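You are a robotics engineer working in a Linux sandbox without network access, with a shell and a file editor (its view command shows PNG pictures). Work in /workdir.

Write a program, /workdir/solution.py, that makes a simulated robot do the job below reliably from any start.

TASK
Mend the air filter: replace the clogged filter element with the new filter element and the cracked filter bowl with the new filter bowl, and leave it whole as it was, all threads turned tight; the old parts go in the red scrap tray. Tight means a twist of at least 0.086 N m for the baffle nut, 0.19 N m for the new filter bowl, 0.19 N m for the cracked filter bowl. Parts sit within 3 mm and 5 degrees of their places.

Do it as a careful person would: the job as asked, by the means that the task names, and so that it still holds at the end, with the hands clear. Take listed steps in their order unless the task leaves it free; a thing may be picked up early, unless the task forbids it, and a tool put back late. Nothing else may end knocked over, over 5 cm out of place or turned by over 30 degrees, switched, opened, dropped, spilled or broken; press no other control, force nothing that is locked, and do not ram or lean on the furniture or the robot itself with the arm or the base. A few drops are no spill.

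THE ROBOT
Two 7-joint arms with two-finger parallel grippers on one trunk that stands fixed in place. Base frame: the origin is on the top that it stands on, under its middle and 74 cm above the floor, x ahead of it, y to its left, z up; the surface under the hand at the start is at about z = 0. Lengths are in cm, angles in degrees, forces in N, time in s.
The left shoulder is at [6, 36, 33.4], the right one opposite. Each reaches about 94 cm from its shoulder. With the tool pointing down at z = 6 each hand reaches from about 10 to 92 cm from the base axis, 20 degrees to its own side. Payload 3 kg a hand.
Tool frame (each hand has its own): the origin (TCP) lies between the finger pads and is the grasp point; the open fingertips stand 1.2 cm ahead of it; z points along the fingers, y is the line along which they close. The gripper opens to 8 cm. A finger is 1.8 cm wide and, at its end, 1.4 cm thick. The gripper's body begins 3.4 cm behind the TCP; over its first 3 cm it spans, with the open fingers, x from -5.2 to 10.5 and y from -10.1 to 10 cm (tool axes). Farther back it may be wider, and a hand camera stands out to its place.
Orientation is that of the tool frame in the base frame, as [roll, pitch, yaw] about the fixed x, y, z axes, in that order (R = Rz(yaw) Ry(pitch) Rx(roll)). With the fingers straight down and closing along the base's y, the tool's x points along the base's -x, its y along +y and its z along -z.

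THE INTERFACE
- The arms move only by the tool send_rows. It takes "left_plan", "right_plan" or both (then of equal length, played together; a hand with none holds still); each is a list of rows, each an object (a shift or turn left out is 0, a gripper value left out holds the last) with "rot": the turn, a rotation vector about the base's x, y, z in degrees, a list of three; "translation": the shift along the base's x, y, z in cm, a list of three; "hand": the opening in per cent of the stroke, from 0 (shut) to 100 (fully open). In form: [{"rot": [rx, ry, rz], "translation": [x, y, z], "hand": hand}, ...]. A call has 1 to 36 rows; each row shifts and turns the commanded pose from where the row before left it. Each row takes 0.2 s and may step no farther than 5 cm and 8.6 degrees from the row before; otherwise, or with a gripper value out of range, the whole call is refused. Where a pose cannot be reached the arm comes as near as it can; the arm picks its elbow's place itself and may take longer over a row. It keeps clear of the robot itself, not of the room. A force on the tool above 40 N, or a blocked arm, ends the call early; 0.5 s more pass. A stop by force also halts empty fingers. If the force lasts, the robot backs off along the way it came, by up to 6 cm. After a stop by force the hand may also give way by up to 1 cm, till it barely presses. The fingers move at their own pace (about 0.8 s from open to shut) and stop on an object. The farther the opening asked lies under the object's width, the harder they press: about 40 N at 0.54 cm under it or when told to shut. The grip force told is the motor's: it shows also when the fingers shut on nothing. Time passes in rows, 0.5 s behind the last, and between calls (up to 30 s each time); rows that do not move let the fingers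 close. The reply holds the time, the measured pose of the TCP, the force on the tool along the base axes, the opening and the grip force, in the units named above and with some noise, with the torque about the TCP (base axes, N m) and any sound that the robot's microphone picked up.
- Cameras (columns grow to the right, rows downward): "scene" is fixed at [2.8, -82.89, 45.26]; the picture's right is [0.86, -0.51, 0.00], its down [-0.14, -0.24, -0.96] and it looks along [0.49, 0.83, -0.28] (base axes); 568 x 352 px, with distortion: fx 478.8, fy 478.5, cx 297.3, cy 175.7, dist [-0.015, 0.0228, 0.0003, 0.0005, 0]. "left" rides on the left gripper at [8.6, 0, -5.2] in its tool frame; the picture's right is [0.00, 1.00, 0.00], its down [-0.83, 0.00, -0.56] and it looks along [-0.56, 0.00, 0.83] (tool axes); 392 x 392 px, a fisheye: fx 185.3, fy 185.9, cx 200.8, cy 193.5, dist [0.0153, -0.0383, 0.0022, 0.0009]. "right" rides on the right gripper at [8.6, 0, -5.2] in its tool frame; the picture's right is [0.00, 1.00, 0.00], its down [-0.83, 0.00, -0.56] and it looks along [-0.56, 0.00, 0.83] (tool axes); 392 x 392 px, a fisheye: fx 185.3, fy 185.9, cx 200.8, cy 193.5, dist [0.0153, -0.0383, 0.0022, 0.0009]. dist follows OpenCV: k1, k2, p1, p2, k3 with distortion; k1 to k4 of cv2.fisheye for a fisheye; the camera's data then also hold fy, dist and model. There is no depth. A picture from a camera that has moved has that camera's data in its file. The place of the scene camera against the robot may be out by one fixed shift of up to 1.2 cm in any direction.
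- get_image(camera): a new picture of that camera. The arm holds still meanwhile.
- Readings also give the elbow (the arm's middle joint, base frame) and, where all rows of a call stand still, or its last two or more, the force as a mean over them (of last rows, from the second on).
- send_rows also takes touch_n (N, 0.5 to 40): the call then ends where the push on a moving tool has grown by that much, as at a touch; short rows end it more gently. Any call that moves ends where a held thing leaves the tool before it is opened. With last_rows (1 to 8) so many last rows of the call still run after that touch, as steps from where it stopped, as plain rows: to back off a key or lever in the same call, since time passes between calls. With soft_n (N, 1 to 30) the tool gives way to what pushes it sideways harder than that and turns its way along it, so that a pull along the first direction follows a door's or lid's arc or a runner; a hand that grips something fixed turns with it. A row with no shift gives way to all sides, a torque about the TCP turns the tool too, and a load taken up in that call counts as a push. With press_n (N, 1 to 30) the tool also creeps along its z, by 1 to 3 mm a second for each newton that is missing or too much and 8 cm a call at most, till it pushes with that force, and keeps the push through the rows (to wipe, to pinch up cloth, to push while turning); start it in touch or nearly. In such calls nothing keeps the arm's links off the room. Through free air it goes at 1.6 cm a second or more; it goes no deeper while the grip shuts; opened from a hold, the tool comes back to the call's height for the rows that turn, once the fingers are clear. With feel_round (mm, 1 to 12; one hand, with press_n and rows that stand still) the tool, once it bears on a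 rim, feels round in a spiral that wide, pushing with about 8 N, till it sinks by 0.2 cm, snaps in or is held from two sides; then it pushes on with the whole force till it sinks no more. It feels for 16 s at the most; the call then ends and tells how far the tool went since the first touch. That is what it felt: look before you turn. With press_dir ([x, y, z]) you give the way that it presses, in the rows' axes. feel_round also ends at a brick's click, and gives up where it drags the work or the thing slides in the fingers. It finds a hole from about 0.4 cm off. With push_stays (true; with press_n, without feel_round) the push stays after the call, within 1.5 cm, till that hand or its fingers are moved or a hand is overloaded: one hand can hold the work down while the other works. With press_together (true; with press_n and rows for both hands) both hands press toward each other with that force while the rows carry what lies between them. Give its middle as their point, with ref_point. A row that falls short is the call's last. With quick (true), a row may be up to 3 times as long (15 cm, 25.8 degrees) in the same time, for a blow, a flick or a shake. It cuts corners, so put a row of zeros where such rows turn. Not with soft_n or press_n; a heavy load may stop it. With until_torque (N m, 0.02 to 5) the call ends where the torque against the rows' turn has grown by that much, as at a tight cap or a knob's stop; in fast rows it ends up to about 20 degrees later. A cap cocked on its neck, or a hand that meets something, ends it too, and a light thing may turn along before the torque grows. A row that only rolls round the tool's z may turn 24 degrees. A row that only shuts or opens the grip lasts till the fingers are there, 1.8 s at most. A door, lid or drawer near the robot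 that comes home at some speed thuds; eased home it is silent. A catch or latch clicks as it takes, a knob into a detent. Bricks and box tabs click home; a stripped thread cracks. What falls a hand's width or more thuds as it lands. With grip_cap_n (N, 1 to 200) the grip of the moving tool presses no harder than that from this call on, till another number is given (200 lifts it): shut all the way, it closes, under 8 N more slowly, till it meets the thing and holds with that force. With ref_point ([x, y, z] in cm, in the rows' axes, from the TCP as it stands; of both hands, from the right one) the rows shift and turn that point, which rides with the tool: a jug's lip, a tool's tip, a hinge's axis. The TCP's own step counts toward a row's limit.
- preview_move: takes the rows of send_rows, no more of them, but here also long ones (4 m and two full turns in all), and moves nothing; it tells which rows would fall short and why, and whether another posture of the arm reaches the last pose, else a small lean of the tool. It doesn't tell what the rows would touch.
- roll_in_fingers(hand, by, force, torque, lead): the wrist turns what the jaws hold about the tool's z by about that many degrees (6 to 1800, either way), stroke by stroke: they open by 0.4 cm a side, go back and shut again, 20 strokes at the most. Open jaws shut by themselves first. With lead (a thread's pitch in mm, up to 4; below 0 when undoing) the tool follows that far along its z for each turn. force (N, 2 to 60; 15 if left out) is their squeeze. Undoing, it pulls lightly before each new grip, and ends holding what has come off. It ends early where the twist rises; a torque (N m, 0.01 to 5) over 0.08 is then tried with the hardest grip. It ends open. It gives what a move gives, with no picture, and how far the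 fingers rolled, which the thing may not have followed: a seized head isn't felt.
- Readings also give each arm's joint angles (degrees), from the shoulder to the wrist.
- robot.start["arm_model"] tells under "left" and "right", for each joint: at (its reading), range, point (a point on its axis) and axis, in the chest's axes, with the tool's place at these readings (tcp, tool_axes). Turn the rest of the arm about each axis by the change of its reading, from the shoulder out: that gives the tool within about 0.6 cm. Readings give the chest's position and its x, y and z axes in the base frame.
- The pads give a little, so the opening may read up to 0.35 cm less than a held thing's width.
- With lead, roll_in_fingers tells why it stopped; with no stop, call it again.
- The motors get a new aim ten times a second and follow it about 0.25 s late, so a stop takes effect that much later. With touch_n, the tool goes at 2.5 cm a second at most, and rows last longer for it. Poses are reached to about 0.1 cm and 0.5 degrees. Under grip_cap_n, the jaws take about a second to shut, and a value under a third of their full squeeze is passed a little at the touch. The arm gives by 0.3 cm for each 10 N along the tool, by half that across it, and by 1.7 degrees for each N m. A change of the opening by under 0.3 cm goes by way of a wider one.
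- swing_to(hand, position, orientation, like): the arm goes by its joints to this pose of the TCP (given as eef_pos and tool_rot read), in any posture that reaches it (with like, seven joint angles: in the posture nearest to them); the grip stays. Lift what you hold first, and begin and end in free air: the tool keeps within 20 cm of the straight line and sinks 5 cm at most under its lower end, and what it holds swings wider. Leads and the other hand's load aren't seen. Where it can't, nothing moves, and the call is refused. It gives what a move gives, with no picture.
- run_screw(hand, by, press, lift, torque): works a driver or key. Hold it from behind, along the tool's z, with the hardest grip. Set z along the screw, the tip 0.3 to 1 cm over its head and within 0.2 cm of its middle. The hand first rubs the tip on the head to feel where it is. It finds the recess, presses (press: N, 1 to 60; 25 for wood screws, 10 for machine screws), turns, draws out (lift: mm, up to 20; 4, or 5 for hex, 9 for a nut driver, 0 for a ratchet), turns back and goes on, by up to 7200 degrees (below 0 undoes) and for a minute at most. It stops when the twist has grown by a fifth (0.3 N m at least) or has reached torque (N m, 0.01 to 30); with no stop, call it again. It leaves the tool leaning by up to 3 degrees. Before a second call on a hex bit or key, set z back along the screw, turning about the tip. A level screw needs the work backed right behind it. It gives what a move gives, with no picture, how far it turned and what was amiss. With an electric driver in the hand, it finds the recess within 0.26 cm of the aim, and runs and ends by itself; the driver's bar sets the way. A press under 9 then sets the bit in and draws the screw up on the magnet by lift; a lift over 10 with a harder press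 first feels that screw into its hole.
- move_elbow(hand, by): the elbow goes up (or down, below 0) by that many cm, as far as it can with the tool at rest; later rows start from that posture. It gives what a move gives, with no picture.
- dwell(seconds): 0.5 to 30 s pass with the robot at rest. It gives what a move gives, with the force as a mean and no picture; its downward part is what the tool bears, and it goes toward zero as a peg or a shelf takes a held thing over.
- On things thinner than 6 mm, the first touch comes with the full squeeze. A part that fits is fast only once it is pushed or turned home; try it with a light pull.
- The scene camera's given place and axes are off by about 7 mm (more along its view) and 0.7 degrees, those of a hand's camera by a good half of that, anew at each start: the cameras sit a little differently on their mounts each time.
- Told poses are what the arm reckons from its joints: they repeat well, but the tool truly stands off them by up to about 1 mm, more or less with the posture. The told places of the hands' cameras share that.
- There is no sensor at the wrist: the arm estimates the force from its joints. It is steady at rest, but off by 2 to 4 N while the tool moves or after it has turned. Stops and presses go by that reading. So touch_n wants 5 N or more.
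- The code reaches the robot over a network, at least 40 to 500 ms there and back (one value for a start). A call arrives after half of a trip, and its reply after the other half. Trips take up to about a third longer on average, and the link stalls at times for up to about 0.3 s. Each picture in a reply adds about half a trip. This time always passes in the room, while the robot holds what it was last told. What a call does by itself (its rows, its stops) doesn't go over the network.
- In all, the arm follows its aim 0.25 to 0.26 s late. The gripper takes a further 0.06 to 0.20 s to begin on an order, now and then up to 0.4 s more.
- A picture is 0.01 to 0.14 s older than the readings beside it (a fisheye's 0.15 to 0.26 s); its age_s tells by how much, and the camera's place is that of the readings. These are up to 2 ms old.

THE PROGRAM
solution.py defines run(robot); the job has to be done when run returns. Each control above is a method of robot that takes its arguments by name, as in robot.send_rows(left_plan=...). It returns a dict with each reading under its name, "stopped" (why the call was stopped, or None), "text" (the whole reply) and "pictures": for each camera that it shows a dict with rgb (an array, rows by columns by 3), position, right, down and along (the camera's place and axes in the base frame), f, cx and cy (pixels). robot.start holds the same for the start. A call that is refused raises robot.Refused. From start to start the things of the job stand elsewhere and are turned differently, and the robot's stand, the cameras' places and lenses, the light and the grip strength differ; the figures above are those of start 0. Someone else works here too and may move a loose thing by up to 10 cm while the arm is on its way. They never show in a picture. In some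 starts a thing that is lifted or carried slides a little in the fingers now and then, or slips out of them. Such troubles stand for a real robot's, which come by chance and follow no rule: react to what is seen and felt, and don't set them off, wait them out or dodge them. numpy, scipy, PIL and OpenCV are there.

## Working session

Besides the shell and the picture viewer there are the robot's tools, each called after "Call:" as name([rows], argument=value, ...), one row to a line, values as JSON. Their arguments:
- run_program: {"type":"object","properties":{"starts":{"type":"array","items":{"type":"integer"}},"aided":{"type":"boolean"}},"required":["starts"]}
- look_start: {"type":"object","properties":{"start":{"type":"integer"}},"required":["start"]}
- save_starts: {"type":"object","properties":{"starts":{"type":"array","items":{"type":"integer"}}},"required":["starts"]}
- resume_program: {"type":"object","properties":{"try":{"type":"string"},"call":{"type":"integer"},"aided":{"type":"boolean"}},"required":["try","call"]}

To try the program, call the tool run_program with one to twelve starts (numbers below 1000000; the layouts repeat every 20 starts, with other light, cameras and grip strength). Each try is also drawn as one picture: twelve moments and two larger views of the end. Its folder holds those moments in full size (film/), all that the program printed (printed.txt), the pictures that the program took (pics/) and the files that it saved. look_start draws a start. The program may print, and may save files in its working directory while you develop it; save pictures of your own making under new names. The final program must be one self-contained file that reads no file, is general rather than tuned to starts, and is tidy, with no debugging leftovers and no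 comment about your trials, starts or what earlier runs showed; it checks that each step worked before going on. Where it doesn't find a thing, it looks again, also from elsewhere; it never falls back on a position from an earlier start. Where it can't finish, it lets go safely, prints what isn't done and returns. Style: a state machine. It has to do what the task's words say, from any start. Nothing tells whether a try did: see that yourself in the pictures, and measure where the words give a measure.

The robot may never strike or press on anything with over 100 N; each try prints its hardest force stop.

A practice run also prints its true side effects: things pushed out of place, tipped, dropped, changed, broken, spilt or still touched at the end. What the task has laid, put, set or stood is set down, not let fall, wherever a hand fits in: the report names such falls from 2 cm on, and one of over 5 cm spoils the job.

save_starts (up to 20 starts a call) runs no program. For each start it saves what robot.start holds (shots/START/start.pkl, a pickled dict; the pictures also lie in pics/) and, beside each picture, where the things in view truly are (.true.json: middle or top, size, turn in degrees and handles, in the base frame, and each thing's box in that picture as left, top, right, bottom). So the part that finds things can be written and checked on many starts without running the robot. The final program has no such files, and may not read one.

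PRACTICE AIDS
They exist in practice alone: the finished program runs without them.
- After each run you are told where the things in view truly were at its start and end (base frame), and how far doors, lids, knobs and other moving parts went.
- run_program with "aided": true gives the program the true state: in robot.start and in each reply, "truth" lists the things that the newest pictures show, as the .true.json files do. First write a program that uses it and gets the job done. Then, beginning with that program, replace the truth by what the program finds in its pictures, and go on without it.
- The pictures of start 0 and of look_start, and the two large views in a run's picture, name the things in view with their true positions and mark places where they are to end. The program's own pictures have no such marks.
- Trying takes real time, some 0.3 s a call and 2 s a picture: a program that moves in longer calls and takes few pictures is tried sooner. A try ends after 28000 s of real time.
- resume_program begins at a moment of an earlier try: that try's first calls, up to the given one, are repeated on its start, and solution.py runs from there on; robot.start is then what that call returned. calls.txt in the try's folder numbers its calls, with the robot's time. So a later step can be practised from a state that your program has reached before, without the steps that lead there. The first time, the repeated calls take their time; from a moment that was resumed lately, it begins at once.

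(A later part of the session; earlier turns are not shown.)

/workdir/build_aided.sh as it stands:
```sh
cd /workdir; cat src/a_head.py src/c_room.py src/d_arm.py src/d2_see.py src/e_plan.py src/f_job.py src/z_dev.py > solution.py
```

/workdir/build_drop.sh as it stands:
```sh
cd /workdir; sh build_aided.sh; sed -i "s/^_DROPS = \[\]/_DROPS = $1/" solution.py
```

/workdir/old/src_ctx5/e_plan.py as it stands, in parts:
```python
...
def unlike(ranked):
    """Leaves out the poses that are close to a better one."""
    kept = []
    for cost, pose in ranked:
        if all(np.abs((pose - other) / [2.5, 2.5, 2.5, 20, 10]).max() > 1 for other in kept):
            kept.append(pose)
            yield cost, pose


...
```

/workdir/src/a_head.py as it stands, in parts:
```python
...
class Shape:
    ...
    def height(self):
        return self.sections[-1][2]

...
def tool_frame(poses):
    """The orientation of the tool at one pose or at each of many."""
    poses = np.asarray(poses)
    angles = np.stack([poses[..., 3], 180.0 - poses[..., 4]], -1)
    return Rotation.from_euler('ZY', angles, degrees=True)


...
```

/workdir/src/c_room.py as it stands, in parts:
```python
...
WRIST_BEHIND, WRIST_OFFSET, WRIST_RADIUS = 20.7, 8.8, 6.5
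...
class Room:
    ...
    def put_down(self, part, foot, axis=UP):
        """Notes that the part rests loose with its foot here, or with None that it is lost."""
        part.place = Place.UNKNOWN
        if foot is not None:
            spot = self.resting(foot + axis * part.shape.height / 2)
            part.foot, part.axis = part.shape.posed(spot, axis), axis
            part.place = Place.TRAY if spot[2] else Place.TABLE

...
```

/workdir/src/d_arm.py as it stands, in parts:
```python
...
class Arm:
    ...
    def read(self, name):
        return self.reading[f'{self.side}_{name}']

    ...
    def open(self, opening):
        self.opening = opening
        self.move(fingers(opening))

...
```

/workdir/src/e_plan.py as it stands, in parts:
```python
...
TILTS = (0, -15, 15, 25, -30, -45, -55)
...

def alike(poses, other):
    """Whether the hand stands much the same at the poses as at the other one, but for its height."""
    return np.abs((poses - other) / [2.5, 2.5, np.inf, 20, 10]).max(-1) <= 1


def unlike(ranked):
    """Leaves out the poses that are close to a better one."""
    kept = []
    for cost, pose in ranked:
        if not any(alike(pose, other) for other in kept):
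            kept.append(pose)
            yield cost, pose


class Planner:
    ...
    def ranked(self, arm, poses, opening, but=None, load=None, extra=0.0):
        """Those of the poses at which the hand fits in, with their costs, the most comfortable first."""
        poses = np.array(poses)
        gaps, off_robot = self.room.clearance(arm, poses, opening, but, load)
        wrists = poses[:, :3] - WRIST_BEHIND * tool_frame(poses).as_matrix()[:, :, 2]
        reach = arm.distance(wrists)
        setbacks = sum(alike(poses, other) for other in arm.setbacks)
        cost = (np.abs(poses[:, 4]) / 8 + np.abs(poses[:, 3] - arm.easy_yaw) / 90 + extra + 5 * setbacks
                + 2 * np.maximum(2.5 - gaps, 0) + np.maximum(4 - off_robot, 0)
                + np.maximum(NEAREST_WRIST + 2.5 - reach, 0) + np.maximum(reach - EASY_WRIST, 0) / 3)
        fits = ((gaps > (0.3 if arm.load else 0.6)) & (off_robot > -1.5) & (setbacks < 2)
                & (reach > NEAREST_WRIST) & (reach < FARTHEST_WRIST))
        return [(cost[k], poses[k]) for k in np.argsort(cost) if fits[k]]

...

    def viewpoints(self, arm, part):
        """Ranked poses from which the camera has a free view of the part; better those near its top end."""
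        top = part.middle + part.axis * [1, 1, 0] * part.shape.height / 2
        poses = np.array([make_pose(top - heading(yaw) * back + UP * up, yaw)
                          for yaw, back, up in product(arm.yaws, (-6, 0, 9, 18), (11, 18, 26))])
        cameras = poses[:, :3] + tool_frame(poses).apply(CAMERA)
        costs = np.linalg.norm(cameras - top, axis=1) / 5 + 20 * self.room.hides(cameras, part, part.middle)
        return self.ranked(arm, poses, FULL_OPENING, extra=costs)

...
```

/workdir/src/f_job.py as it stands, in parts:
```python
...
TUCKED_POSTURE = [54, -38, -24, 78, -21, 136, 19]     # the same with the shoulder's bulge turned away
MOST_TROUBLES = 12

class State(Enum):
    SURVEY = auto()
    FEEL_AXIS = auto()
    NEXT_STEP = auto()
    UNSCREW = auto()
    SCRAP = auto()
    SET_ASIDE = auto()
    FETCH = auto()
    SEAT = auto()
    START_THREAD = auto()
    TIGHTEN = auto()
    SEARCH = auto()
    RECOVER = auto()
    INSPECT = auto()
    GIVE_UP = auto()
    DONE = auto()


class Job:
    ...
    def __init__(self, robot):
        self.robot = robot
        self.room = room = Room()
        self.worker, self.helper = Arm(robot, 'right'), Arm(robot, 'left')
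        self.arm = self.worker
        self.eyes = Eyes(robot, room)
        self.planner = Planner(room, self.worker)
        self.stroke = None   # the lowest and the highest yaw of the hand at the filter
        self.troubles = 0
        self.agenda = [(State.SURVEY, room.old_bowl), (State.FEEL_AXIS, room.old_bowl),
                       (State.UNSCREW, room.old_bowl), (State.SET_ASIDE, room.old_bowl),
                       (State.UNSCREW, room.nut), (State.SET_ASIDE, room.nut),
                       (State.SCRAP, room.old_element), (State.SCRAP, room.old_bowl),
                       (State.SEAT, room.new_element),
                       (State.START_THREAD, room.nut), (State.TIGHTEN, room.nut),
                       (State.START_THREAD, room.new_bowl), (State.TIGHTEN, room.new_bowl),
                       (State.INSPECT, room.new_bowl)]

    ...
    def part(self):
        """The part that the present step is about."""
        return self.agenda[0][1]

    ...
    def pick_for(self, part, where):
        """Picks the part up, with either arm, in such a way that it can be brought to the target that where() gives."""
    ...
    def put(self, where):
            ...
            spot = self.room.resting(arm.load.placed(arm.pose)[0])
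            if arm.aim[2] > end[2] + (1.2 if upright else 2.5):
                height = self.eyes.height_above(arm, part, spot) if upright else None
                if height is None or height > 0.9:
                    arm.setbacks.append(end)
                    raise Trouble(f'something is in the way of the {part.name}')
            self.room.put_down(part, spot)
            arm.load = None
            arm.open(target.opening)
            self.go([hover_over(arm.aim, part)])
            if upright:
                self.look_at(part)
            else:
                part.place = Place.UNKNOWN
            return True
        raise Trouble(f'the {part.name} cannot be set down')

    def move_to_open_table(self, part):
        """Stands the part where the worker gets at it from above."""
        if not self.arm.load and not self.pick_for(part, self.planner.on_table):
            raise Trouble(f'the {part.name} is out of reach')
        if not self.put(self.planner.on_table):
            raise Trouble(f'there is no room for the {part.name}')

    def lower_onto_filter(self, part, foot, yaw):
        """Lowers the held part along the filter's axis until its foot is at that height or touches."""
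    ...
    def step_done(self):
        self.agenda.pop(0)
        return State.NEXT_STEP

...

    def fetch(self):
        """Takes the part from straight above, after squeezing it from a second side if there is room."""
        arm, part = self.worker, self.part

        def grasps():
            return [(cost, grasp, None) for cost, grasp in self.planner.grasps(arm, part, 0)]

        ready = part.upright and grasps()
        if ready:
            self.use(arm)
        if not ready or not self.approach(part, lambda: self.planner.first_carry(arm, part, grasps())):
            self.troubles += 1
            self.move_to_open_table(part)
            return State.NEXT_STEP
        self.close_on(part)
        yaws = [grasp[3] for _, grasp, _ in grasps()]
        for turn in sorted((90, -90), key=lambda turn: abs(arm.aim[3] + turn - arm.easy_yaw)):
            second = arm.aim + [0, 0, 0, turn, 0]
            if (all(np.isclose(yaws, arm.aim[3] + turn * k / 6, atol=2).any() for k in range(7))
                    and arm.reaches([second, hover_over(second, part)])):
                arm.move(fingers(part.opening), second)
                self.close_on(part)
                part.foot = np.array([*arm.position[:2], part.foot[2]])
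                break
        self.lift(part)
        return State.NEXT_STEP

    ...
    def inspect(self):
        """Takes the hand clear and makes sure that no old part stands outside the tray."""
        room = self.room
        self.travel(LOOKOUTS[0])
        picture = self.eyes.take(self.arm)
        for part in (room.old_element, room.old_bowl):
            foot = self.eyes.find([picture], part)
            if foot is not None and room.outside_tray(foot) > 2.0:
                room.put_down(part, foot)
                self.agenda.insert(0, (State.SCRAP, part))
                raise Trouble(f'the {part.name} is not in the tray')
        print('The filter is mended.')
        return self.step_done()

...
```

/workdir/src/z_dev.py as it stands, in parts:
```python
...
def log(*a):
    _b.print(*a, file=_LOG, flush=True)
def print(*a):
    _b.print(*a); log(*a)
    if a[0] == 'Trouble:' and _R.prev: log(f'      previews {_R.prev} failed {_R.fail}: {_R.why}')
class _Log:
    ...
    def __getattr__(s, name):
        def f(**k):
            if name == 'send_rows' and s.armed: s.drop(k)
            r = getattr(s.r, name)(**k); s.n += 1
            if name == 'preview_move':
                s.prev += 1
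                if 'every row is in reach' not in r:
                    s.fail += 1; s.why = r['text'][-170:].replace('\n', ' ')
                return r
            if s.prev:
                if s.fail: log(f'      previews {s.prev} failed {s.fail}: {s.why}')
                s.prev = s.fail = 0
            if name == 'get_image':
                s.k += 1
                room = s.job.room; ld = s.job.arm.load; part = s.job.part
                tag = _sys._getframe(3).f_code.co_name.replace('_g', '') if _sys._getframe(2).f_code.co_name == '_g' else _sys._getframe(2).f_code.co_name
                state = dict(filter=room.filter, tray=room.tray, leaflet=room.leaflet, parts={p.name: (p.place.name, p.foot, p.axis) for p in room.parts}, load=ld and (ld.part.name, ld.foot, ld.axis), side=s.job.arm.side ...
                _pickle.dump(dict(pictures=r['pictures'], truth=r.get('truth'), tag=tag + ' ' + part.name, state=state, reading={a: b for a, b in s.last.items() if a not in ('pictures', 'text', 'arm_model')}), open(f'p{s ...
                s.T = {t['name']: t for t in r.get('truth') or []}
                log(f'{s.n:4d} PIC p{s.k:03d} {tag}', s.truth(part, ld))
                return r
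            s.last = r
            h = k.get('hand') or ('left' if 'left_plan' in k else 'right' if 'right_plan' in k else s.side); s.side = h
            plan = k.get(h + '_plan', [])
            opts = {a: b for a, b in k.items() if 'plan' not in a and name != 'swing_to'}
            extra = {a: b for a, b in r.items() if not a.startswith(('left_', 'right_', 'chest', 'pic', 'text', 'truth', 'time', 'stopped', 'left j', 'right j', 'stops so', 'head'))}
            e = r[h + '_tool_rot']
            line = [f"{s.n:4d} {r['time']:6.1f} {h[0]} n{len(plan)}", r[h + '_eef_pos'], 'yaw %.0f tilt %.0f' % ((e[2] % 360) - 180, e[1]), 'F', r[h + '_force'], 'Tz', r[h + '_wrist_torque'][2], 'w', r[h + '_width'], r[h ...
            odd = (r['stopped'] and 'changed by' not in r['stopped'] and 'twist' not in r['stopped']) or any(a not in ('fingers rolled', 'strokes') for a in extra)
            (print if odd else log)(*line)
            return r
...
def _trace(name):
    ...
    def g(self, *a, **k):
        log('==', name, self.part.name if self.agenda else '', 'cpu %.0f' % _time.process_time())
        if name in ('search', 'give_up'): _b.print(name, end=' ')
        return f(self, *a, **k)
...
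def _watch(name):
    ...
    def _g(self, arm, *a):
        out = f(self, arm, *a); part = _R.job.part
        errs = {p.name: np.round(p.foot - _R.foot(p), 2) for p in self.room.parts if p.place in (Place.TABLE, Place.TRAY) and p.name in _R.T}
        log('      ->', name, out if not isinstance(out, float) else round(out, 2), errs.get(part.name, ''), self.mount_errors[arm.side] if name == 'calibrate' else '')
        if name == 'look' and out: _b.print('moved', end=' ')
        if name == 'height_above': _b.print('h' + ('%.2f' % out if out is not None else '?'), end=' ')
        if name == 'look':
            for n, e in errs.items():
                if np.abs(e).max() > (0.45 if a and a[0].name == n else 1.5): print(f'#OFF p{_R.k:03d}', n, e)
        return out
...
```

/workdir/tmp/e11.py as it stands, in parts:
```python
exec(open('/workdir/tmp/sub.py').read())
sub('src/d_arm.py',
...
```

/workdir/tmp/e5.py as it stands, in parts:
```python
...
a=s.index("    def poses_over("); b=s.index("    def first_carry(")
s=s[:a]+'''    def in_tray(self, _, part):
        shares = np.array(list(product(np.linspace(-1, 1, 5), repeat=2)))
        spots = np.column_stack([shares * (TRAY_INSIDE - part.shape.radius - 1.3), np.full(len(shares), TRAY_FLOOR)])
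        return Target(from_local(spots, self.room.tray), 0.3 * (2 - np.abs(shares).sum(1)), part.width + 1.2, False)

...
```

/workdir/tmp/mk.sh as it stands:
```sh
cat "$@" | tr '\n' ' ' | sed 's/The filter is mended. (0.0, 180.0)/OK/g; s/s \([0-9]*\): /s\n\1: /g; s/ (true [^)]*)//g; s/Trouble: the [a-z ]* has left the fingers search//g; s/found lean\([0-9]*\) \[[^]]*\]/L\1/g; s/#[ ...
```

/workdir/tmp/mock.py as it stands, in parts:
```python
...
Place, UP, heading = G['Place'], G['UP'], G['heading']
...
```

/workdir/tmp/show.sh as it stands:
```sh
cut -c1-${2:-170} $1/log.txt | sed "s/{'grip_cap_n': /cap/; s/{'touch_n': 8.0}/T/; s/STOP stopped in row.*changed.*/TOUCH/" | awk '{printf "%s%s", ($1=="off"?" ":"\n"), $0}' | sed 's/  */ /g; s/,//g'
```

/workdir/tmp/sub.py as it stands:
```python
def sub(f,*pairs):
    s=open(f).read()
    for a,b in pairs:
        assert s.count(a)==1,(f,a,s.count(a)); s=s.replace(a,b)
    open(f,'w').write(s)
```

View /workdir/tmp/a.png

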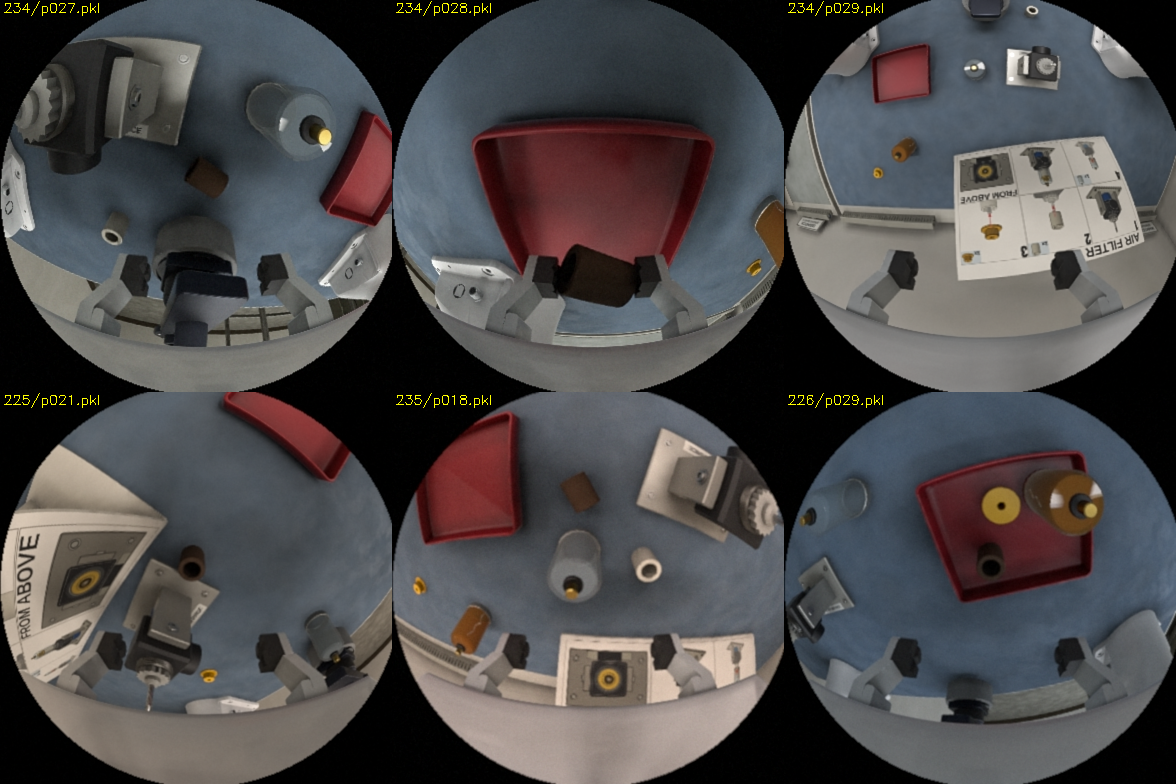

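```bash
cd /workdir; cat > tmp/e12.py <<'EOF'
exec(open('/workdir/tmp/sub.py').read())
sub('src/e_plan.py',
('''def alike(poses, other):
    """Whether the hand stands much the same at the poses as at the other one, but for its height."""
    return np.abs((poses - other) / [2.5, 2.5, np.inf, 20, 10]).max(-1) <= 1
''','''def wrists_at(poses):
    return poses[..., :3] - WRIST_BEHIND * tool_frame(poses).apply([0, 0, 1])
'''),
('''        if not any(alike(pose, other) for other in kept):
''','''        if all(np.abs((pose - other) / [2.5, 2.5, 2.5, 20, 10]).max() > 1 for other in kept):
'''),
('''        wrists = poses[:, :3] - WRIST_BEHIND * tool_frame(poses).as_matrix()[:, :, 2]
''','''        wrists = wrists_at(poses)
'''),
('''        setbacks = sum(alike(poses, other) for other in arm.setbacks)
''','''        setbacks = sum(np.linalg.norm((wrists - wrists_at(other))[:, :2], axis=1) < 2.5 for other in arm.setbacks)
'''),
('''    def viewpoints(self, arm, part):''','''    def in_the_way(self, arms, part, suspects):
        """That loose part near this one without which the hands would have the most grasps of it, or None."""
        def grasps_without(other):
            place, other.place = other.place, Place.HAND
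            count = sum(len(self.grasps(arm, part, tilt)) for arm, tilt in product(arms, TILTS))
            other.place = place
            return count

        near = [other for other in suspects if other is not part and other.place in (Place.TABLE, Place.TRAY)
                and np.linalg.norm((other.middle - part.middle)[:2]) < 16]
        return max(near, key=grasps_without, default=None)

    def viewpoints(self, arm, part):'''))
sub('src/f_job.py',
('MOST_TROUBLES = 12','MOST_TROUBLES = 18'),
('''    SET_ASIDE = auto()
''','''    SET_ASIDE = auto()
    MAKE_WAY = auto()
'''),
('''        self.troubles = 0
''','''        self.troubles = 0
        self.movable = list(room.parts)   # that have not had to make way yet
'''),
('''            arm.open(target.opening)
''','''            arm.open(max(target.opening, arm.read('width') + 1.2))
'''),
('''        if not self.arm.load and not self.pick_for(part, self.planner.on_table):
            raise''','''        if not self.arm.load and not self.pick_for(part, self.planner.on_table):
            other = self.planner.in_the_way((self.worker, self.helper), part, self.movable)
            if other is not None:
                self.movable.remove(other)
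                self.agenda.insert(0, (State.MAKE_WAY, other))
            raise'''),
('''    def fetch(self):''','''    def make_way(self):
        """Moves a part that is in the way of another one, if a hand gets at it."""
        if self.arm.load or self.pick_for(self.part, self.planner.on_table):
            self.move_to_open_table(self.part)
        return self.step_done()

    def fetch(self):'''),
('''                room.put_down(part, foot)
                self.agenda.insert(0, (State.SCRAP, part))
''','''                room.put_down(part, foot)
            if part.place != Place.TRAY:
                self.agenda.insert(0, (State.SCRAP, part))
'''))
sub('src/z_dev.py',("if np.abs(e).max() > (0.45 if a and a[0].name == n else 1.5): print","if _R.T[n]['tilt'] < 10 and np.abs(e).max() > (0.7 if a and a[0].name == n else 1.5): print"),
("""            (print if odd else log)(*line)""","""            log(*line)
            if odd and 'left the tool' not in str(r['stopped']) and list(extra) != ['heard']: _b.print(*line)"""),
("if name in ('search', 'give_up')","if name in ('search', 'give_up', 'make_way')"))
EOF
python3 tmp/e12.py; sh build_aided.sh; sed -n 1,200p tmp/mock.py | cut -c1-220 | grep -n "SHOVE\|FALL\|SEED\|argv" ; (SHOVE=0.5 SEED=3 timeout 550 python3 tmp/mock.py > tmp/o0.txt 2>&1 &  FALL=0.25 SEED=4 timeout 550 python3 tmp/mock.py > tmp/o1.txt 2>&1; wait); sh tmp/mk.sh tmp/o0.txt tmp/o1.txt | grep -v "OK" | cut -c1-330; grep -c OK tmp/o0.txt tmp/o1.txt; grep -c make_way tmp/o0.txt tmp/o1.txt
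```

```text
35:FALL = float(os.environ.get('FALL', 0)); SHOVE = float(os.environ.get('SHOVE', 0)); rng = np.random.default_rng(int(os.environ.get('SEED', 0)))
38:        if p.place != Place.TABLE or rng.random() >= SHOVE or p.name in s.turn or sys._getframe(3).f_code.co_name != 'approach': return False
99:        if s.held and job.job.arm.load and len(k[h + '_plan']) > 5 and s.p[h][2] > 9 and 'touch_n' not in k and ('f', p.name) not in s.turn and rng.random() < FALL:
105:            s.things[s.held].update(centre=[*q[:2], 1], axis=axis); print('FALL', q[:2], axis, end=' '); s.held = None; s.w[h] = 0
111:  for n in [int(a) for a in sys.argv[1:] if a != '-v'] or range(20):
4: ^cb ^bn ^ce ^cb ^ne ^bn ^nb FALL [11.6 25.8] [-0.5 -0.8 0.3] OUT give_up (0.0, 180.0) 7s
16: ^cb ^bn ^ceL ^cbL FALL [ 1.3 -15.5] [-0.9 0. -0.3] OUT make_way ^ceL(15) OUT give_up (0.0, 180.0) 5s
19: ^cb ^bn ^ce ^cb ^ne FALL [32.6 7.6] [-0.6 0.8 0. ] ^ne(-15) search ^ne(25) search ^ne ^bn FALL [13.2 26.2] [-0. -0. -1.] ^bn search ^bn(25) search ^bn(25) search ^bn ^nb FALL [22.1 8.1] [-0.9 -0.3 -0.3] OUT make_way ^cb OUT make_way ^ce OUT give_up (0.0, 180.0) 27s 
tmp/o0.txt:0
tmp/o1.txt:0
tmp/o0.txt:0
tmp/o1.txt:4
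```

```bash
cd /workdir; wc -l tmp/o0.txt tmp/o1.txt; sh tmp/mk.sh tmp/o0.txt | grep -c OK; sh tmp/mk.sh tmp/o1.txt | grep -c OK; sh build_drop.sh "[('new filter element',1),('baffle nut',1),('baffle nut',2),('cracked filter bowl',2),('clogged filter element',1),('new filter element',1),('baffle nut',2)]"; python3 -c "import ast;ast.parse(open('/workdir/solution.py').read())"
```

```text
  40 tmp/o0.txt
 101 tmp/o1.txt
 141 total
20
17
```

Call:
run_program(starts=[203,226,234,235,236,256], aided=true)

```text
start 203: the program ran to its end; ended at 588 s after 261 calls; force stops 0; side effects: none; picture: runs/031_start203/film.png
truly, at the start (base frame, cm): new filter bowl middle [37.6, 7.8, 4.3], turned 154.0 degrees; cracked filter bowl middle [27.0, 11.0, 13.3], turned -90.0 degrees; red scrap tray top [38.6, -12.3, 0.4], turned 100.0 degrees; leaflet middle [57.2, 22.7, 13.3], turned -86.0 degrees; red scrap tray middle [38.6, -12.3, 1.3], turned 100.0 degrees
truly, at the end (base frame, cm): new filter element middle [27.0, 11.0, 12.0], turned -97.0 degrees; baffle nut middle [27.0, 11.0, 14.4], turned -1.0 degrees; new filter bowl middle [27.0, 11.0, 13.3], turned 37.0 degrees; clogged filter element middle [39.9, -11.7, 1.7], turned -150.0 degrees; cracked filter bowl middle [36.7, -16.2, 4.7], turned 1.0 degrees; red scrap tray top [38.6, -12.3, 0.4], turned 100.0 degrees; red scrap tray middle [38.6, -12.3, 1.3], turned 100.0 degrees
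^cb ^bn ^ce #DROP clogged filter element 4 12
Trouble: the clogged filter element has left the fingers
search found lean90 [30.6 -2.1] (true 90 [30.6, -2.1, 1.3]) ^ce #SLID p016 clogged filter element [-1.3   0.01 -0.02] 90
search found lean90 [ 39.9 -11.7] (true 90 [39.8, -11.7, 1.7]) ^cb  146  294.2 r n19 [11.55, 2.47, 9.51] yaw 60 tilt 0 F [0.6, -0.1, 0.6] Tz 0.11 w 5.22 0.0 {'touch_n': 8.0}  {'right hand out of reach, approached as far as the arm can': "row 5 (row 5: the arm would meet the robot's body; short by 0.4 cm and 0.0 degrees)"}
Trouble: the fingers do not get round the new filter element
^ne(-15) ^ne h-0.15 ^bn h-0.08 ^nb h-0.02 The filter is mended.

start 226: the program ran to its end; ended at 773 s after 360 calls; force stops 0; side effects: none; picture: runs/031_start226/film.png
truly, at the start (base frame, cm): new filter element middle [27.7, 1.2, 1.6], turned 23.0 degrees; new filter bowl middle [40.8, 0.5, 4.3], turned 75.0 degrees; cracked filter bowl middle [32.0, 16.0, 13.3], turned -90.0 degrees; red scrap tray top [32.0, -15.0, 0.4], turned -90.0 degrees; leaflet middle [65.3, 11.6, 13.3], turned -85.0 degrees; red scrap tray middle [32.0, -15.0, 1.3], turned -90.0 degrees
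truly, at the end (base frame, cm): new filter element middle [32.0, 16.0, 12.0], turned 22.0 degrees; baffle nut middle [32.0, 16.0, 14.4], turned -96.0 degrees; new filter bowl middle [32.0, 16.0, 13.3], turned -103.0 degrees; clogged filter element middle [30.8, -11.9, 2.0], turned -91.0 degrees; cracked filter bowl middle [34.8, -18.5, 4.7], turned 1.0 degrees; red scrap tray top [32.0, -15.0, 0.4], turned -90.0 degrees; red scrap tray middle [32.0, -15.0, 1.3], turned -90.0 degrees
^cb ^bn ^ce ^cb ^ne h-0.11 ^bn #DROP baffle nut 6 15
Trouble: the baffle nut has left the fingers
search found lean180 [ 32.9 -14.9] (true 113 [32.7, -14.6, 1.7]) Trouble: the baffle nut is out of reach
make_way ^cb ^bn(25) #SLID p035 baffle nut [ 0.12 -0.28 -0.71] 141
search found lean180 [ 41.2 -31.4] (true 180 [41.1, -31.5, 0.8]) ^bn(25) #SLID p040 baffle nut [ 0.11 -0.01 -0.06] 110
search found lean114 [ 39.9 -32. ] (true 113 [39.9, -32.0, 1.3]) ^bn(25) #SLID p045 baffle nut [ 0.15 -0.05 -0.21] 44
search found lean0 [ 39.4 -30.4] (true 0 [39.4, -30.4, 0.8]) ^bn h0.02 ^nb h-0.03 Trouble: the cracked filter bowl is not in the tray
^cb The filter is mended.

start 234: the program ran to its end; ended at 368 s after 224 calls; force stops 20, the hardest at 51 N; side effects: none; picture: runs/031_start234/film.png
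truly, at the start (base frame, cm): new filter element middle [1.5, 10.1, 1.6], turned 51.0 degrees; new filter bowl middle [18.1, -2.0, 4.3], turned 71.0 degrees; cracked filter bowl middle [17.0, 11.0, 13.3], turned -90.0 degrees; red scrap tray top [17.0, -20.0, 0.4], turned -90.0 degrees; leaflet middle [45.0, 14.6, 13.3], turned -79.0 degrees
truly, at the end (base frame, cm): new filter element middle [1.5, 10.1, 1.6], turned 51.0 degrees; baffle nut middle [44.0, -32.1, 0.8], turned -173.0 degrees; new filter bowl middle [28.1, -2.0, 4.3], turned 25.0 degrees; clogged filter element middle [20.7, -17.5, 2.0], turned -23.0 degrees; cracked filter bowl middle [35.8, -20.1, 4.3], turned -1.0 degrees; red scrap tray top [17.0, -20.0, 0.4], turned -90.0 degrees; leaflet middle [45.0, 14.6, 13.3], turned -79.0 degrees; red scrap tray middle [17.0, -20.0, 1.3], turned -90.0 degrees
ded pose is now the measured one 
#SLID p014 cracked filter bowl [ 0.04 -0.02  1.71] 0
  71  102.1 r n18 [16.94, 10.98, 16.96] yaw 180 tilt -0 F [1.7, -0.6, 1.3] Tz -0.03 w 4.33 23.8  STOP stopped in row 2 (right hand): the force on the tool passed its limit at 40 N (the readings are from after the stop); the commanded pose is now the measured one 
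Trouble: the arm did not get there (stopped in row 2 (right hand): the force on the tool passed its limit at 40 N (the readings are from after the stop); the commanded pose is now the measured one)
  72  103.0 r n4 [16.94, 10.98, 16.96] yaw 180 tilt -0 F [1.3, 0.1, -0.3] Tz -0.07 w 4.33 24.3  STOP stopped in row 2 (right hand): the force on the tool passed its limit at 40 N (the readings are from after the stop); the commanded pose is now the measured one 
#SLID p015 cracked filter bowl [ 0.04 -0.02  1.71] 0
  75  104.8 r n18 [16.94, 10.97, 17.0] yaw 180 tilt -0 F [1.7, -0.9, -0.3] Tz -0.06 w 4.33 24.4  STOP stopped in row 2 (right hand): the force on the tool passed its limit at 48 N (the readings are from after the stop); the commanded pose is now the measured one 
Trouble: the arm did not get there (stopped in row 2 (right hand): the force on the tool passed its limit at 48 N (the readings are from after the stop); the commanded pose is now the measured one)
#SLID p016 cracked filter bowl [ 0.01 -0.03  1.67] 0
#SLID p017 cracked filter bowl [-0.03  0.04  1.67] 0
  81  113.5 r n6 [36.04, -19.88, 7.44] yaw 90 tilt -0 F [0.2, 0.4, 5.9] Tz -0.05 w 4.35 24.7 {'touch_n': 8.0} STOP stopped in row 6 (right hand): the force on the tool passed its limit at 40 N (the readings are from after the stop); the commanded pose is now the measured one 
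#SLID p018 cracked filter bowl [0.1  0.02 1.69] 0
h-0.03 ^bn ^ce(-30) #DROP clogged filter element 3 12
Trouble: the clogged filter element has left the fingers
search found lean0 [16.9  2.4] (true 0 [16.7, 2.3, 1.6]) Trouble: the clogged filter element is out of reach
make_way ^nb ^ce(25) moved Trouble: the clogged filter element is not where it was
search found none (true 0 [20.7, -17.5, 2.0]) found none (true 0 [20.7, -17.5, 2.0]) h? The clogged filter element is not to be seen.
give_up Not done: scrap (clogged filter element)
Not done: scrap (cracked filter bowl)
Not done: seat (new filter element)
Not done: start thread (baffle nut)
Not done: tighten (baffle nut)
Not done: start thread (new filter bowl)
Not done: tighten (new filter bowl)
Not done: inspect (new filter bowl)

start 235: the program ran to its end; ended at 570 s after 251 calls; force stops 0; side effects: none; picture: runs/031_start235/film.png
truly, at the start (base frame, cm): new filter element middle [37.0, 2.8, 1.6], turned 5.0 degrees; new filter bowl middle [37.7, -4.5, 4.3], turned -104.0 degrees; cracked filter bowl middle [27.0, 6.0, 13.3], turned -90.0 degrees; red scrap tray top [32.2, -19.7, 0.4], turned 103.0 degrees; leaflet middle [58.1, 18.1, 13.3], turned -81.0 degrees; red scrap tray middle [32.2, -19.7, 1.3], turned 103.0 degrees
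truly, at the end (base frame, cm): new filter element middle [27.0, 6.0, 12.0], turned 5.0 degrees; baffle nut middle [27.0, 6.0, 14.4], turned -180.0 degrees; new filter bowl middle [27.0, 6.0, 13.3], turned 79.0 degrees; clogged filter element middle [33.4, -19.5, 1.7], turned -60.0 degrees; cracked filter bowl middle [28.7, -17.0, 4.7], turned -14.0 degrees; red scrap tray top [32.2, -19.7, 0.4], turned 103.0 degrees; red scrap tray middle [32.2, -19.7, 1.3], turned 103.0 degrees; leaflet middle [58.1, 18.1, 13.3], turned -81.0 degrees
^cb ^bn ^ce #DROP clogged filter element 1 13
Trouble: the clogged filter element has left the fingers
search found lean90 [33.7 -6.1] (true 90 [33.6, -6.0, 1.3]) Trouble: the clogged filter element is out of reach
make_way ^nb ^ce #SLID p020 clogged filter element [ 0.41  0.03 -0.06] 89
search found lean90 [ 33.4 -19.6] (true 90 [33.4, -19.5, 1.7]) ^cb(-15) ^ne h-0.10 ^bn h-0.06 ^nb h-0.08 The filter is mended.

start 236: the program ran to its end; ended at 649 s after 276 calls; force stops 1, the hardest at 40 N; side effects: none; picture: runs/031_start236/film.png
truly, at the start (base frame, cm): new filter element middle [15.9, -3.4, 1.6], turned 117.0 degrees; new filter bowl middle [24.1, 4.2, 4.3], turned 30.0 degrees; cracked filter bowl middle [12.0, 6.0, 13.3], turned -90.0 degrees; red scrap tray top [7.7, -17.3, 0.4], turned 91.0 degrees; leaflet middle [40.8, 7.4, 13.3], turned -84.0 degrees
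truly, at the end (base frame, cm): new filter element middle [12.0, 6.1, 12.0], turned 52.0 degrees; baffle nut middle [12.0, 6.0, 14.4], turned 75.0 degrees; new filter bowl middle [12.0, 6.0, 13.3], turned -118.0 degrees; clogged filter element middle [8.1, -19.7, 2.0], turned -60.0 degrees; cracked filter bowl middle [10.7, -15.4, 4.7], turned -44.0 degrees; red scrap tray top [7.7, -17.3, 0.4], turned 91.0 degrees; leaflet middle [40.8, 7.4, 13.3], turned -84.0 degrees; red scrap tray middle [7.7, -17.3, 1.3], turned 91.0 degrees
^cb ^bn ^ceL ^cbL ^neL(-30) #DROP new filter element 10 18
Trouble: the new filter element has left the fingers
search found lean90 [ 31.1 -16.2] (true 90 [31.2, -16.1, 1.3]) ^neL(-45) #SLID p023 new filter element [ 0.37 -0.02  0.27] 140
search found lean0 [ 39.4 -27.8] (true 180 [39.4, -27.8, 1.6]) ^ne h0.08 ^bn h0.02 ^nb  265  599.0 r n0 [11.91, 5.98, 14.64] yaw 31 tilt 0 F [-0.5, -0.1, 2.1] Tz 0.03 w 4.38 20.6 {'hand': 'right', 'by': 400, 'force': 22, 'torque': 0.3, 'lead': 2.0} STOP the force on the tool passed its limit at 40 N (the readings are from after the stop); the commanded pose is now the measured one {'fingers rolled': 41.0, 'strokes': 1}
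h0.04 The filter is mended.

start 256: the program ran to its end; ended at 564 s after 212 calls; force stops 0; side effects: none; picture: runs/031_start256/film.png
truly, at the start (base frame, cm): new filter element middle [15.9, -3.4, 1.6], turned 117.0 degrees; new filter bowl middle [24.1, 4.2, 4.3], turned 30.0 degrees; cracked filter bowl middle [12.0, 6.0, 13.3], turned -90.0 degrees; red scrap tray top [7.7, -17.3, 0.4], turned 91.0 degrees; leaflet middle [40.8, 7.4, 13.3], turned -84.0 degrees
truly, at the end (base frame, cm): new filter element middle [12.0, 6.0, 12.0], turned 116.0 degrees; baffle nut middle [12.0, 6.0, 14.4], turned 77.0 degrees; new filter bowl middle [12.0, 6.0, 13.3], turned -103.0 degrees; clogged filter element middle [8.1, -18.4, 2.0], turned -60.0 degrees; cracked filter bowl middle [8.9, -13.5, 4.7], turned -14.0 degrees; red scrap tray top [7.7, -17.3, 0.4], turned 91.0 degrees; leaflet middle [40.8, 7.4, 13.3], turned -84.0 degrees; red scrap tray middle [7.7, -17.3, 1.3], turned 91.0 degrees
^cb ^bn ^ceL ^cb(-30) ^ne h-0.16 ^bn h-0.16 ^nb h-0.07 The filter is mended.
```

```bash
cd /workdir; sh tmp/show.sh runs/031_start234 175 | sed 's/STOP stopped in row \([0-9]*\).*passed.*/FORCE row \1/; s/STOP stopped in row \([0-9]*\) (right hand): the \(force\|held\).*/STOP row \1 \2/' | sed -n '/== unscrew cracked/,/^ *60 /p' | cut -c1-125 | head -52; echo; sh tmp/show.sh runs/031_start236 135 | sed -n '/^ *257 /,/^ *270 /p'
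```

```text
== unscrew cracked filter bowl cpu 4
 30 49.6 r n1 [17.01 11.01 14.71] yaw 0 tilt -0 F [-0.9 1.3 -1.7] Tz -0.08 w 5.62 0.0 
 31 53.1 r n12 [16.96 10.99 14.81] yaw 180 tilt -0 F [1.4 -1.7 -0.1] Tz -0.04 w 4.39 39.6 cap36} 
 32 58.7 r n19 [16.95 11.01 14.97] yaw -180 tilt 0 F [1.5 -3.5 0.1] Tz -0.03 w 4.41 26.9 cap30} 
 33 64.3 r n19 [17.01 11.0 15.05] yaw -180 tilt -0 F [3.1 -0.6 -0.1] Tz -0.02 w 4.41 27.4 cap30} 
 34 69.9 r n19 [17.01 11.0 15.17] yaw -180 tilt 0 F [1.3 -1.3 -0.2] Tz 0.01 w 4.41 27.1 cap30} 
 35 70.9 r n2 [17.01 10.99 15.18] yaw -180 tilt 0 F [2.9 6.4 -14.2] Tz -0.01 w 4.41 27.0 
 36 77.3 r n19 [16.97 11.0 15.25] yaw -180 tilt -0 F [1.0 -2.1 0.9] Tz -0.05 w 4.41 26.8 cap30} 
 37 78.3 r n2 [16.98 10.99 15.6] yaw 180 tilt -0 F [1.5 -1.2 -1.3] Tz -0.02 w 4.41 27.7 
 38 79.5 r n3 [16.91 11.02 16.66] yaw 180 tilt -0 F [-0.4 -0.2 0.0] Tz -0.05 w 4.38 25.9 
 39 80.4 r n2 [16.92 11.0 16.9] yaw 180 tilt -0 F [0.7 -1.3 0.8] Tz -0.08 w 4.36 25.2 FORCE row 2
Trouble: the arm did not get there (stopped in row 2 (right hand): the force on the tool passed its limit at 40 N (the readin
== recover cracked filter bowl cpu 4
 40 81.3 r n4 [16.91 11.0 16.94] yaw 180 tilt -0 F [1.3 0.7 -1.3] Tz -0.09 w 4.35 24.4 FORCE row 2
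#SLID p007 cracked filter bowl [ 0.07 -0. 1.69] 0
 41 PIC p007 look [17.0 11.0 13.8] tilt 0 z [9.5 18.1] INHAND [ 0.07 -0. 1.69]
 -> look False 
== set_aside cracked filter bowl cpu 5
 43 83.0 r n18 [16.92 11.0 16.94] yaw 180 tilt -0 F [1.5 0.4 -0.7] Tz -0.06 w 4.35 24.2 FORCE row 2
Trouble: the arm did not get there (stopped in row 2 (right hand): the force on the tool passed its limit at 40 N (the readin
== recover cracked filter bowl cpu 5
 44 83.9 r n4 [16.92 11.0 16.95] yaw 180 tilt -0 F [2.1 -2.6 0.4] Tz -0.02 w 4.33 24.0 FORCE row 2
#SLID p008 cracked filter bowl [ 0.07 -0. 1.7 ] 0
 45 PIC p008 look [17.0 11.0 13.8] tilt 0 z [9.5 18.1] INHAND [ 0.07 -0. 1.7 ]
 -> look False 
== set_aside cracked filter bowl cpu 5
 47 85.6 r n18 [16.92 11.01 16.94] yaw 180 tilt -0 F [2.2 -2.4 0.9] Tz 0.01 w 4.33 24.4 FORCE row 2
Trouble: the arm did not get there (stopped in row 2 (right hand): the force on the tool passed its limit at 40 N (the readin
== recover cracked filter bowl cpu 6
 48 86.5 r n4 [16.92 11.0 16.95] yaw 180 tilt -0 F [1.6 -1.5 0.8] Tz 0.04 w 4.33 24.3 FORCE row 2
#SLID p009 cracked filter bowl [ 0.06 -0. 1.7 ] 0
 49 PIC p009 look [17.0 11.0 13.8] tilt 0 z [9.5 18.1] INHAND [ 0.06 -0. 1.7 ]
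 -> look False 
== set_aside cracked filter bowl cpu 6
 51 88.4 r n18 [16.92 11.01 16.95] yaw 180 tilt -0 F [1.5 -1.7 1.7] Tz 0.08 w 4.33 24.1 FORCE row 2
Trouble: the arm did not get there (stopped in row 2 (right hand): the force on the tool passed its limit at 40 N (the readin
== recover cracked filter bowl cpu 6
 52 89.4 r n4 [16.92 11.01 16.95] yaw 180 tilt -0 F [0.5 -2.9 0.3] Tz 0.0 w 4.33 23.7 FORCE row 2
#SLID p010 cracked filter bowl [0.07 0.01 1.7 ] 0
 53 PIC p010 look [17.0 11.0 13.8] tilt 0 z [9.5 18.1] INHAND [0.07 0.01 1.7 ]
 -> look False 
== set_aside cracked filter bowl cpu 7
 55 91.2 r n18 [16.92 11.0 16.95] yaw 180 tilt -0 F [0.9 -3.5 1.2] Tz -0.01 w 4.33 24.2 FORCE row 2
Trouble: the arm did not get there (stopped in row 2 (right hand): the force on the tool passed its limit at 40 N (the readin
== recover cracked filter bowl cpu 7
 56 92.1 r n4 [16.94 10.97 16.97] yaw 180 tilt -0 F [1.7 -2.4 -1.1] Tz 0.02 w 4.35 24.8 FORCE row 2
#SLID p011 cracked filter bowl [ 0.04 -0.02 1.72] 0
 57 PIC p011 look [17.0 11.0 13.8] tilt 0 z [9.5 18.1] INHAND [ 0.04 -0.02 1.72]
 -> look False 
== set_aside cracked filter bowl cpu 8
 59 94.0 r n18 [16.94 10.98 16.96] yaw 180 tilt -0 F [2.0 -0.4 -0.3] Tz 0.06 w 4.33 24.0 FORCE row 2
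Trouble: the arm did not get there (stopped in row 2 (right hand): the force on the tool passed its limit at 40 N (the readin

 257 570.9 r n9 [11.96 6.01 15.16] yaw -0 tilt 0 F [3.3 -8.0 7.4] Tz 0.0 w 4.4 22.4 
 258 571.9 r n2 [11.96 5.99 15.17] yaw -0 tilt 0 F [2.6 8.3 -17.2] Tz -0.03 w 4.4 22.7 
 259 572.7 r n1 [11.97 6.0 15.18] yaw -0 tilt 0 F [3.2 5.7 -10.4] Tz 0.04 w 4.4 22.5 
 260 579.1 r n19 [12.0 6.02 15.09] yaw 0 tilt 0 F [3.7 1.2 -0.5] Tz -0.14 w 4.4 21.5 cap22} 
 261 584.9 r n19 [11.95 6.0 15.02] yaw 0 tilt 0 F [4.4 -0.2 0.2] Tz 0.16 w 4.4 22.3 cap22} 
 262 590.5 r n19 [11.97 6.0 14.91] yaw 0 tilt -0 F [2.8 -0.1 -0.1] Tz -0.1 w 4.4 22.4 cap22} 
== tighten new filter bowl cpu 23
 263 592.0 r n1 [11.97 6.0 14.91] yaw 0 tilt -0 F [3.0 0.4 -0.2] Tz -0.13 w 5.6 0.0 
 264 593.8 r n6 [11.93 5.96 14.75] yaw 90 tilt -0 F [2.2 1.9 0.1] Tz -0.13 w 5.6 0.0 
 265 599.0 r n0 [11.91 5.98 14.64] yaw 31 tilt 0 F [-0.5 -0.1 2.1] Tz 0.03 w 4.38 20.6 {'hand': 'right' 'by': 400 'force': 22 '
 266 601.2 r n8 [11.96 5.93 14.68] yaw 90 tilt 0 F [4.1 0.2 -0.3] Tz 0.04 w 4.38 20.9 
 267 627.2 r n0 [11.98 5.99 14.38] yaw 141 tilt -0 F [3.0 1.3 0.2] Tz -0.08 w 6.7 0.1 {'hand': 'right' 'by': 400 'force': 22 't
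 268 629.2 r n7 [11.97 5.98 14.85] yaw 90 tilt -0 F [1.2 -0.2 -0.4] Tz 0.01 w 6.7 0.1 
 269 641.7 r n0 [11.99 6.04 14.81] yaw 85 tilt 0 F [1.1 0.4 0.8] Tz 0.06 w 6.67 0.2 {'hand': 'right' 'by': 400 'force': 22 'tor
 270 643.0 r n1 [11.99 6.04 14.8] yaw 85 tilt 0 F [1.0 0.5 0.6] Tz 0.08 w 6.97 0.1 
```

```bash
cd /workdir && ls && ls src && wc -l src/* && cat build_final.sh build_aided.sh build_drop.sh
```

```text
build_aided.sh
build_drop.sh
build_final.sh
old
pics
runs
shots
solution.py
src
start0
tmp
a_head.py
c_room.py
d2_see.py
d_arm.py
e_plan.py
f_job.py
z_dev.py
  224 src/a_head.py
  133 src/c_room.py
  330 src/d2_see.py
  144 src/d_arm.py
  186 src/e_plan.py
  523 src/f_job.py
  113 src/z_dev.py
 1653 total
cd /workdir; cat src/a_head.py src/c_room.py src/d_arm.py src/d2_see.py src/e_plan.py src/f_job.py > solution.py
cd /workdir; cat src/a_head.py src/c_room.py src/d_arm.py src/d2_see.py src/e_plan.py src/f_job.py src/z_dev.py > solution.py
cd /workdir; sh build_aided.sh; sed -i "s/^_DROPS = \[\]/_DROPS = $1/" solution.py
```

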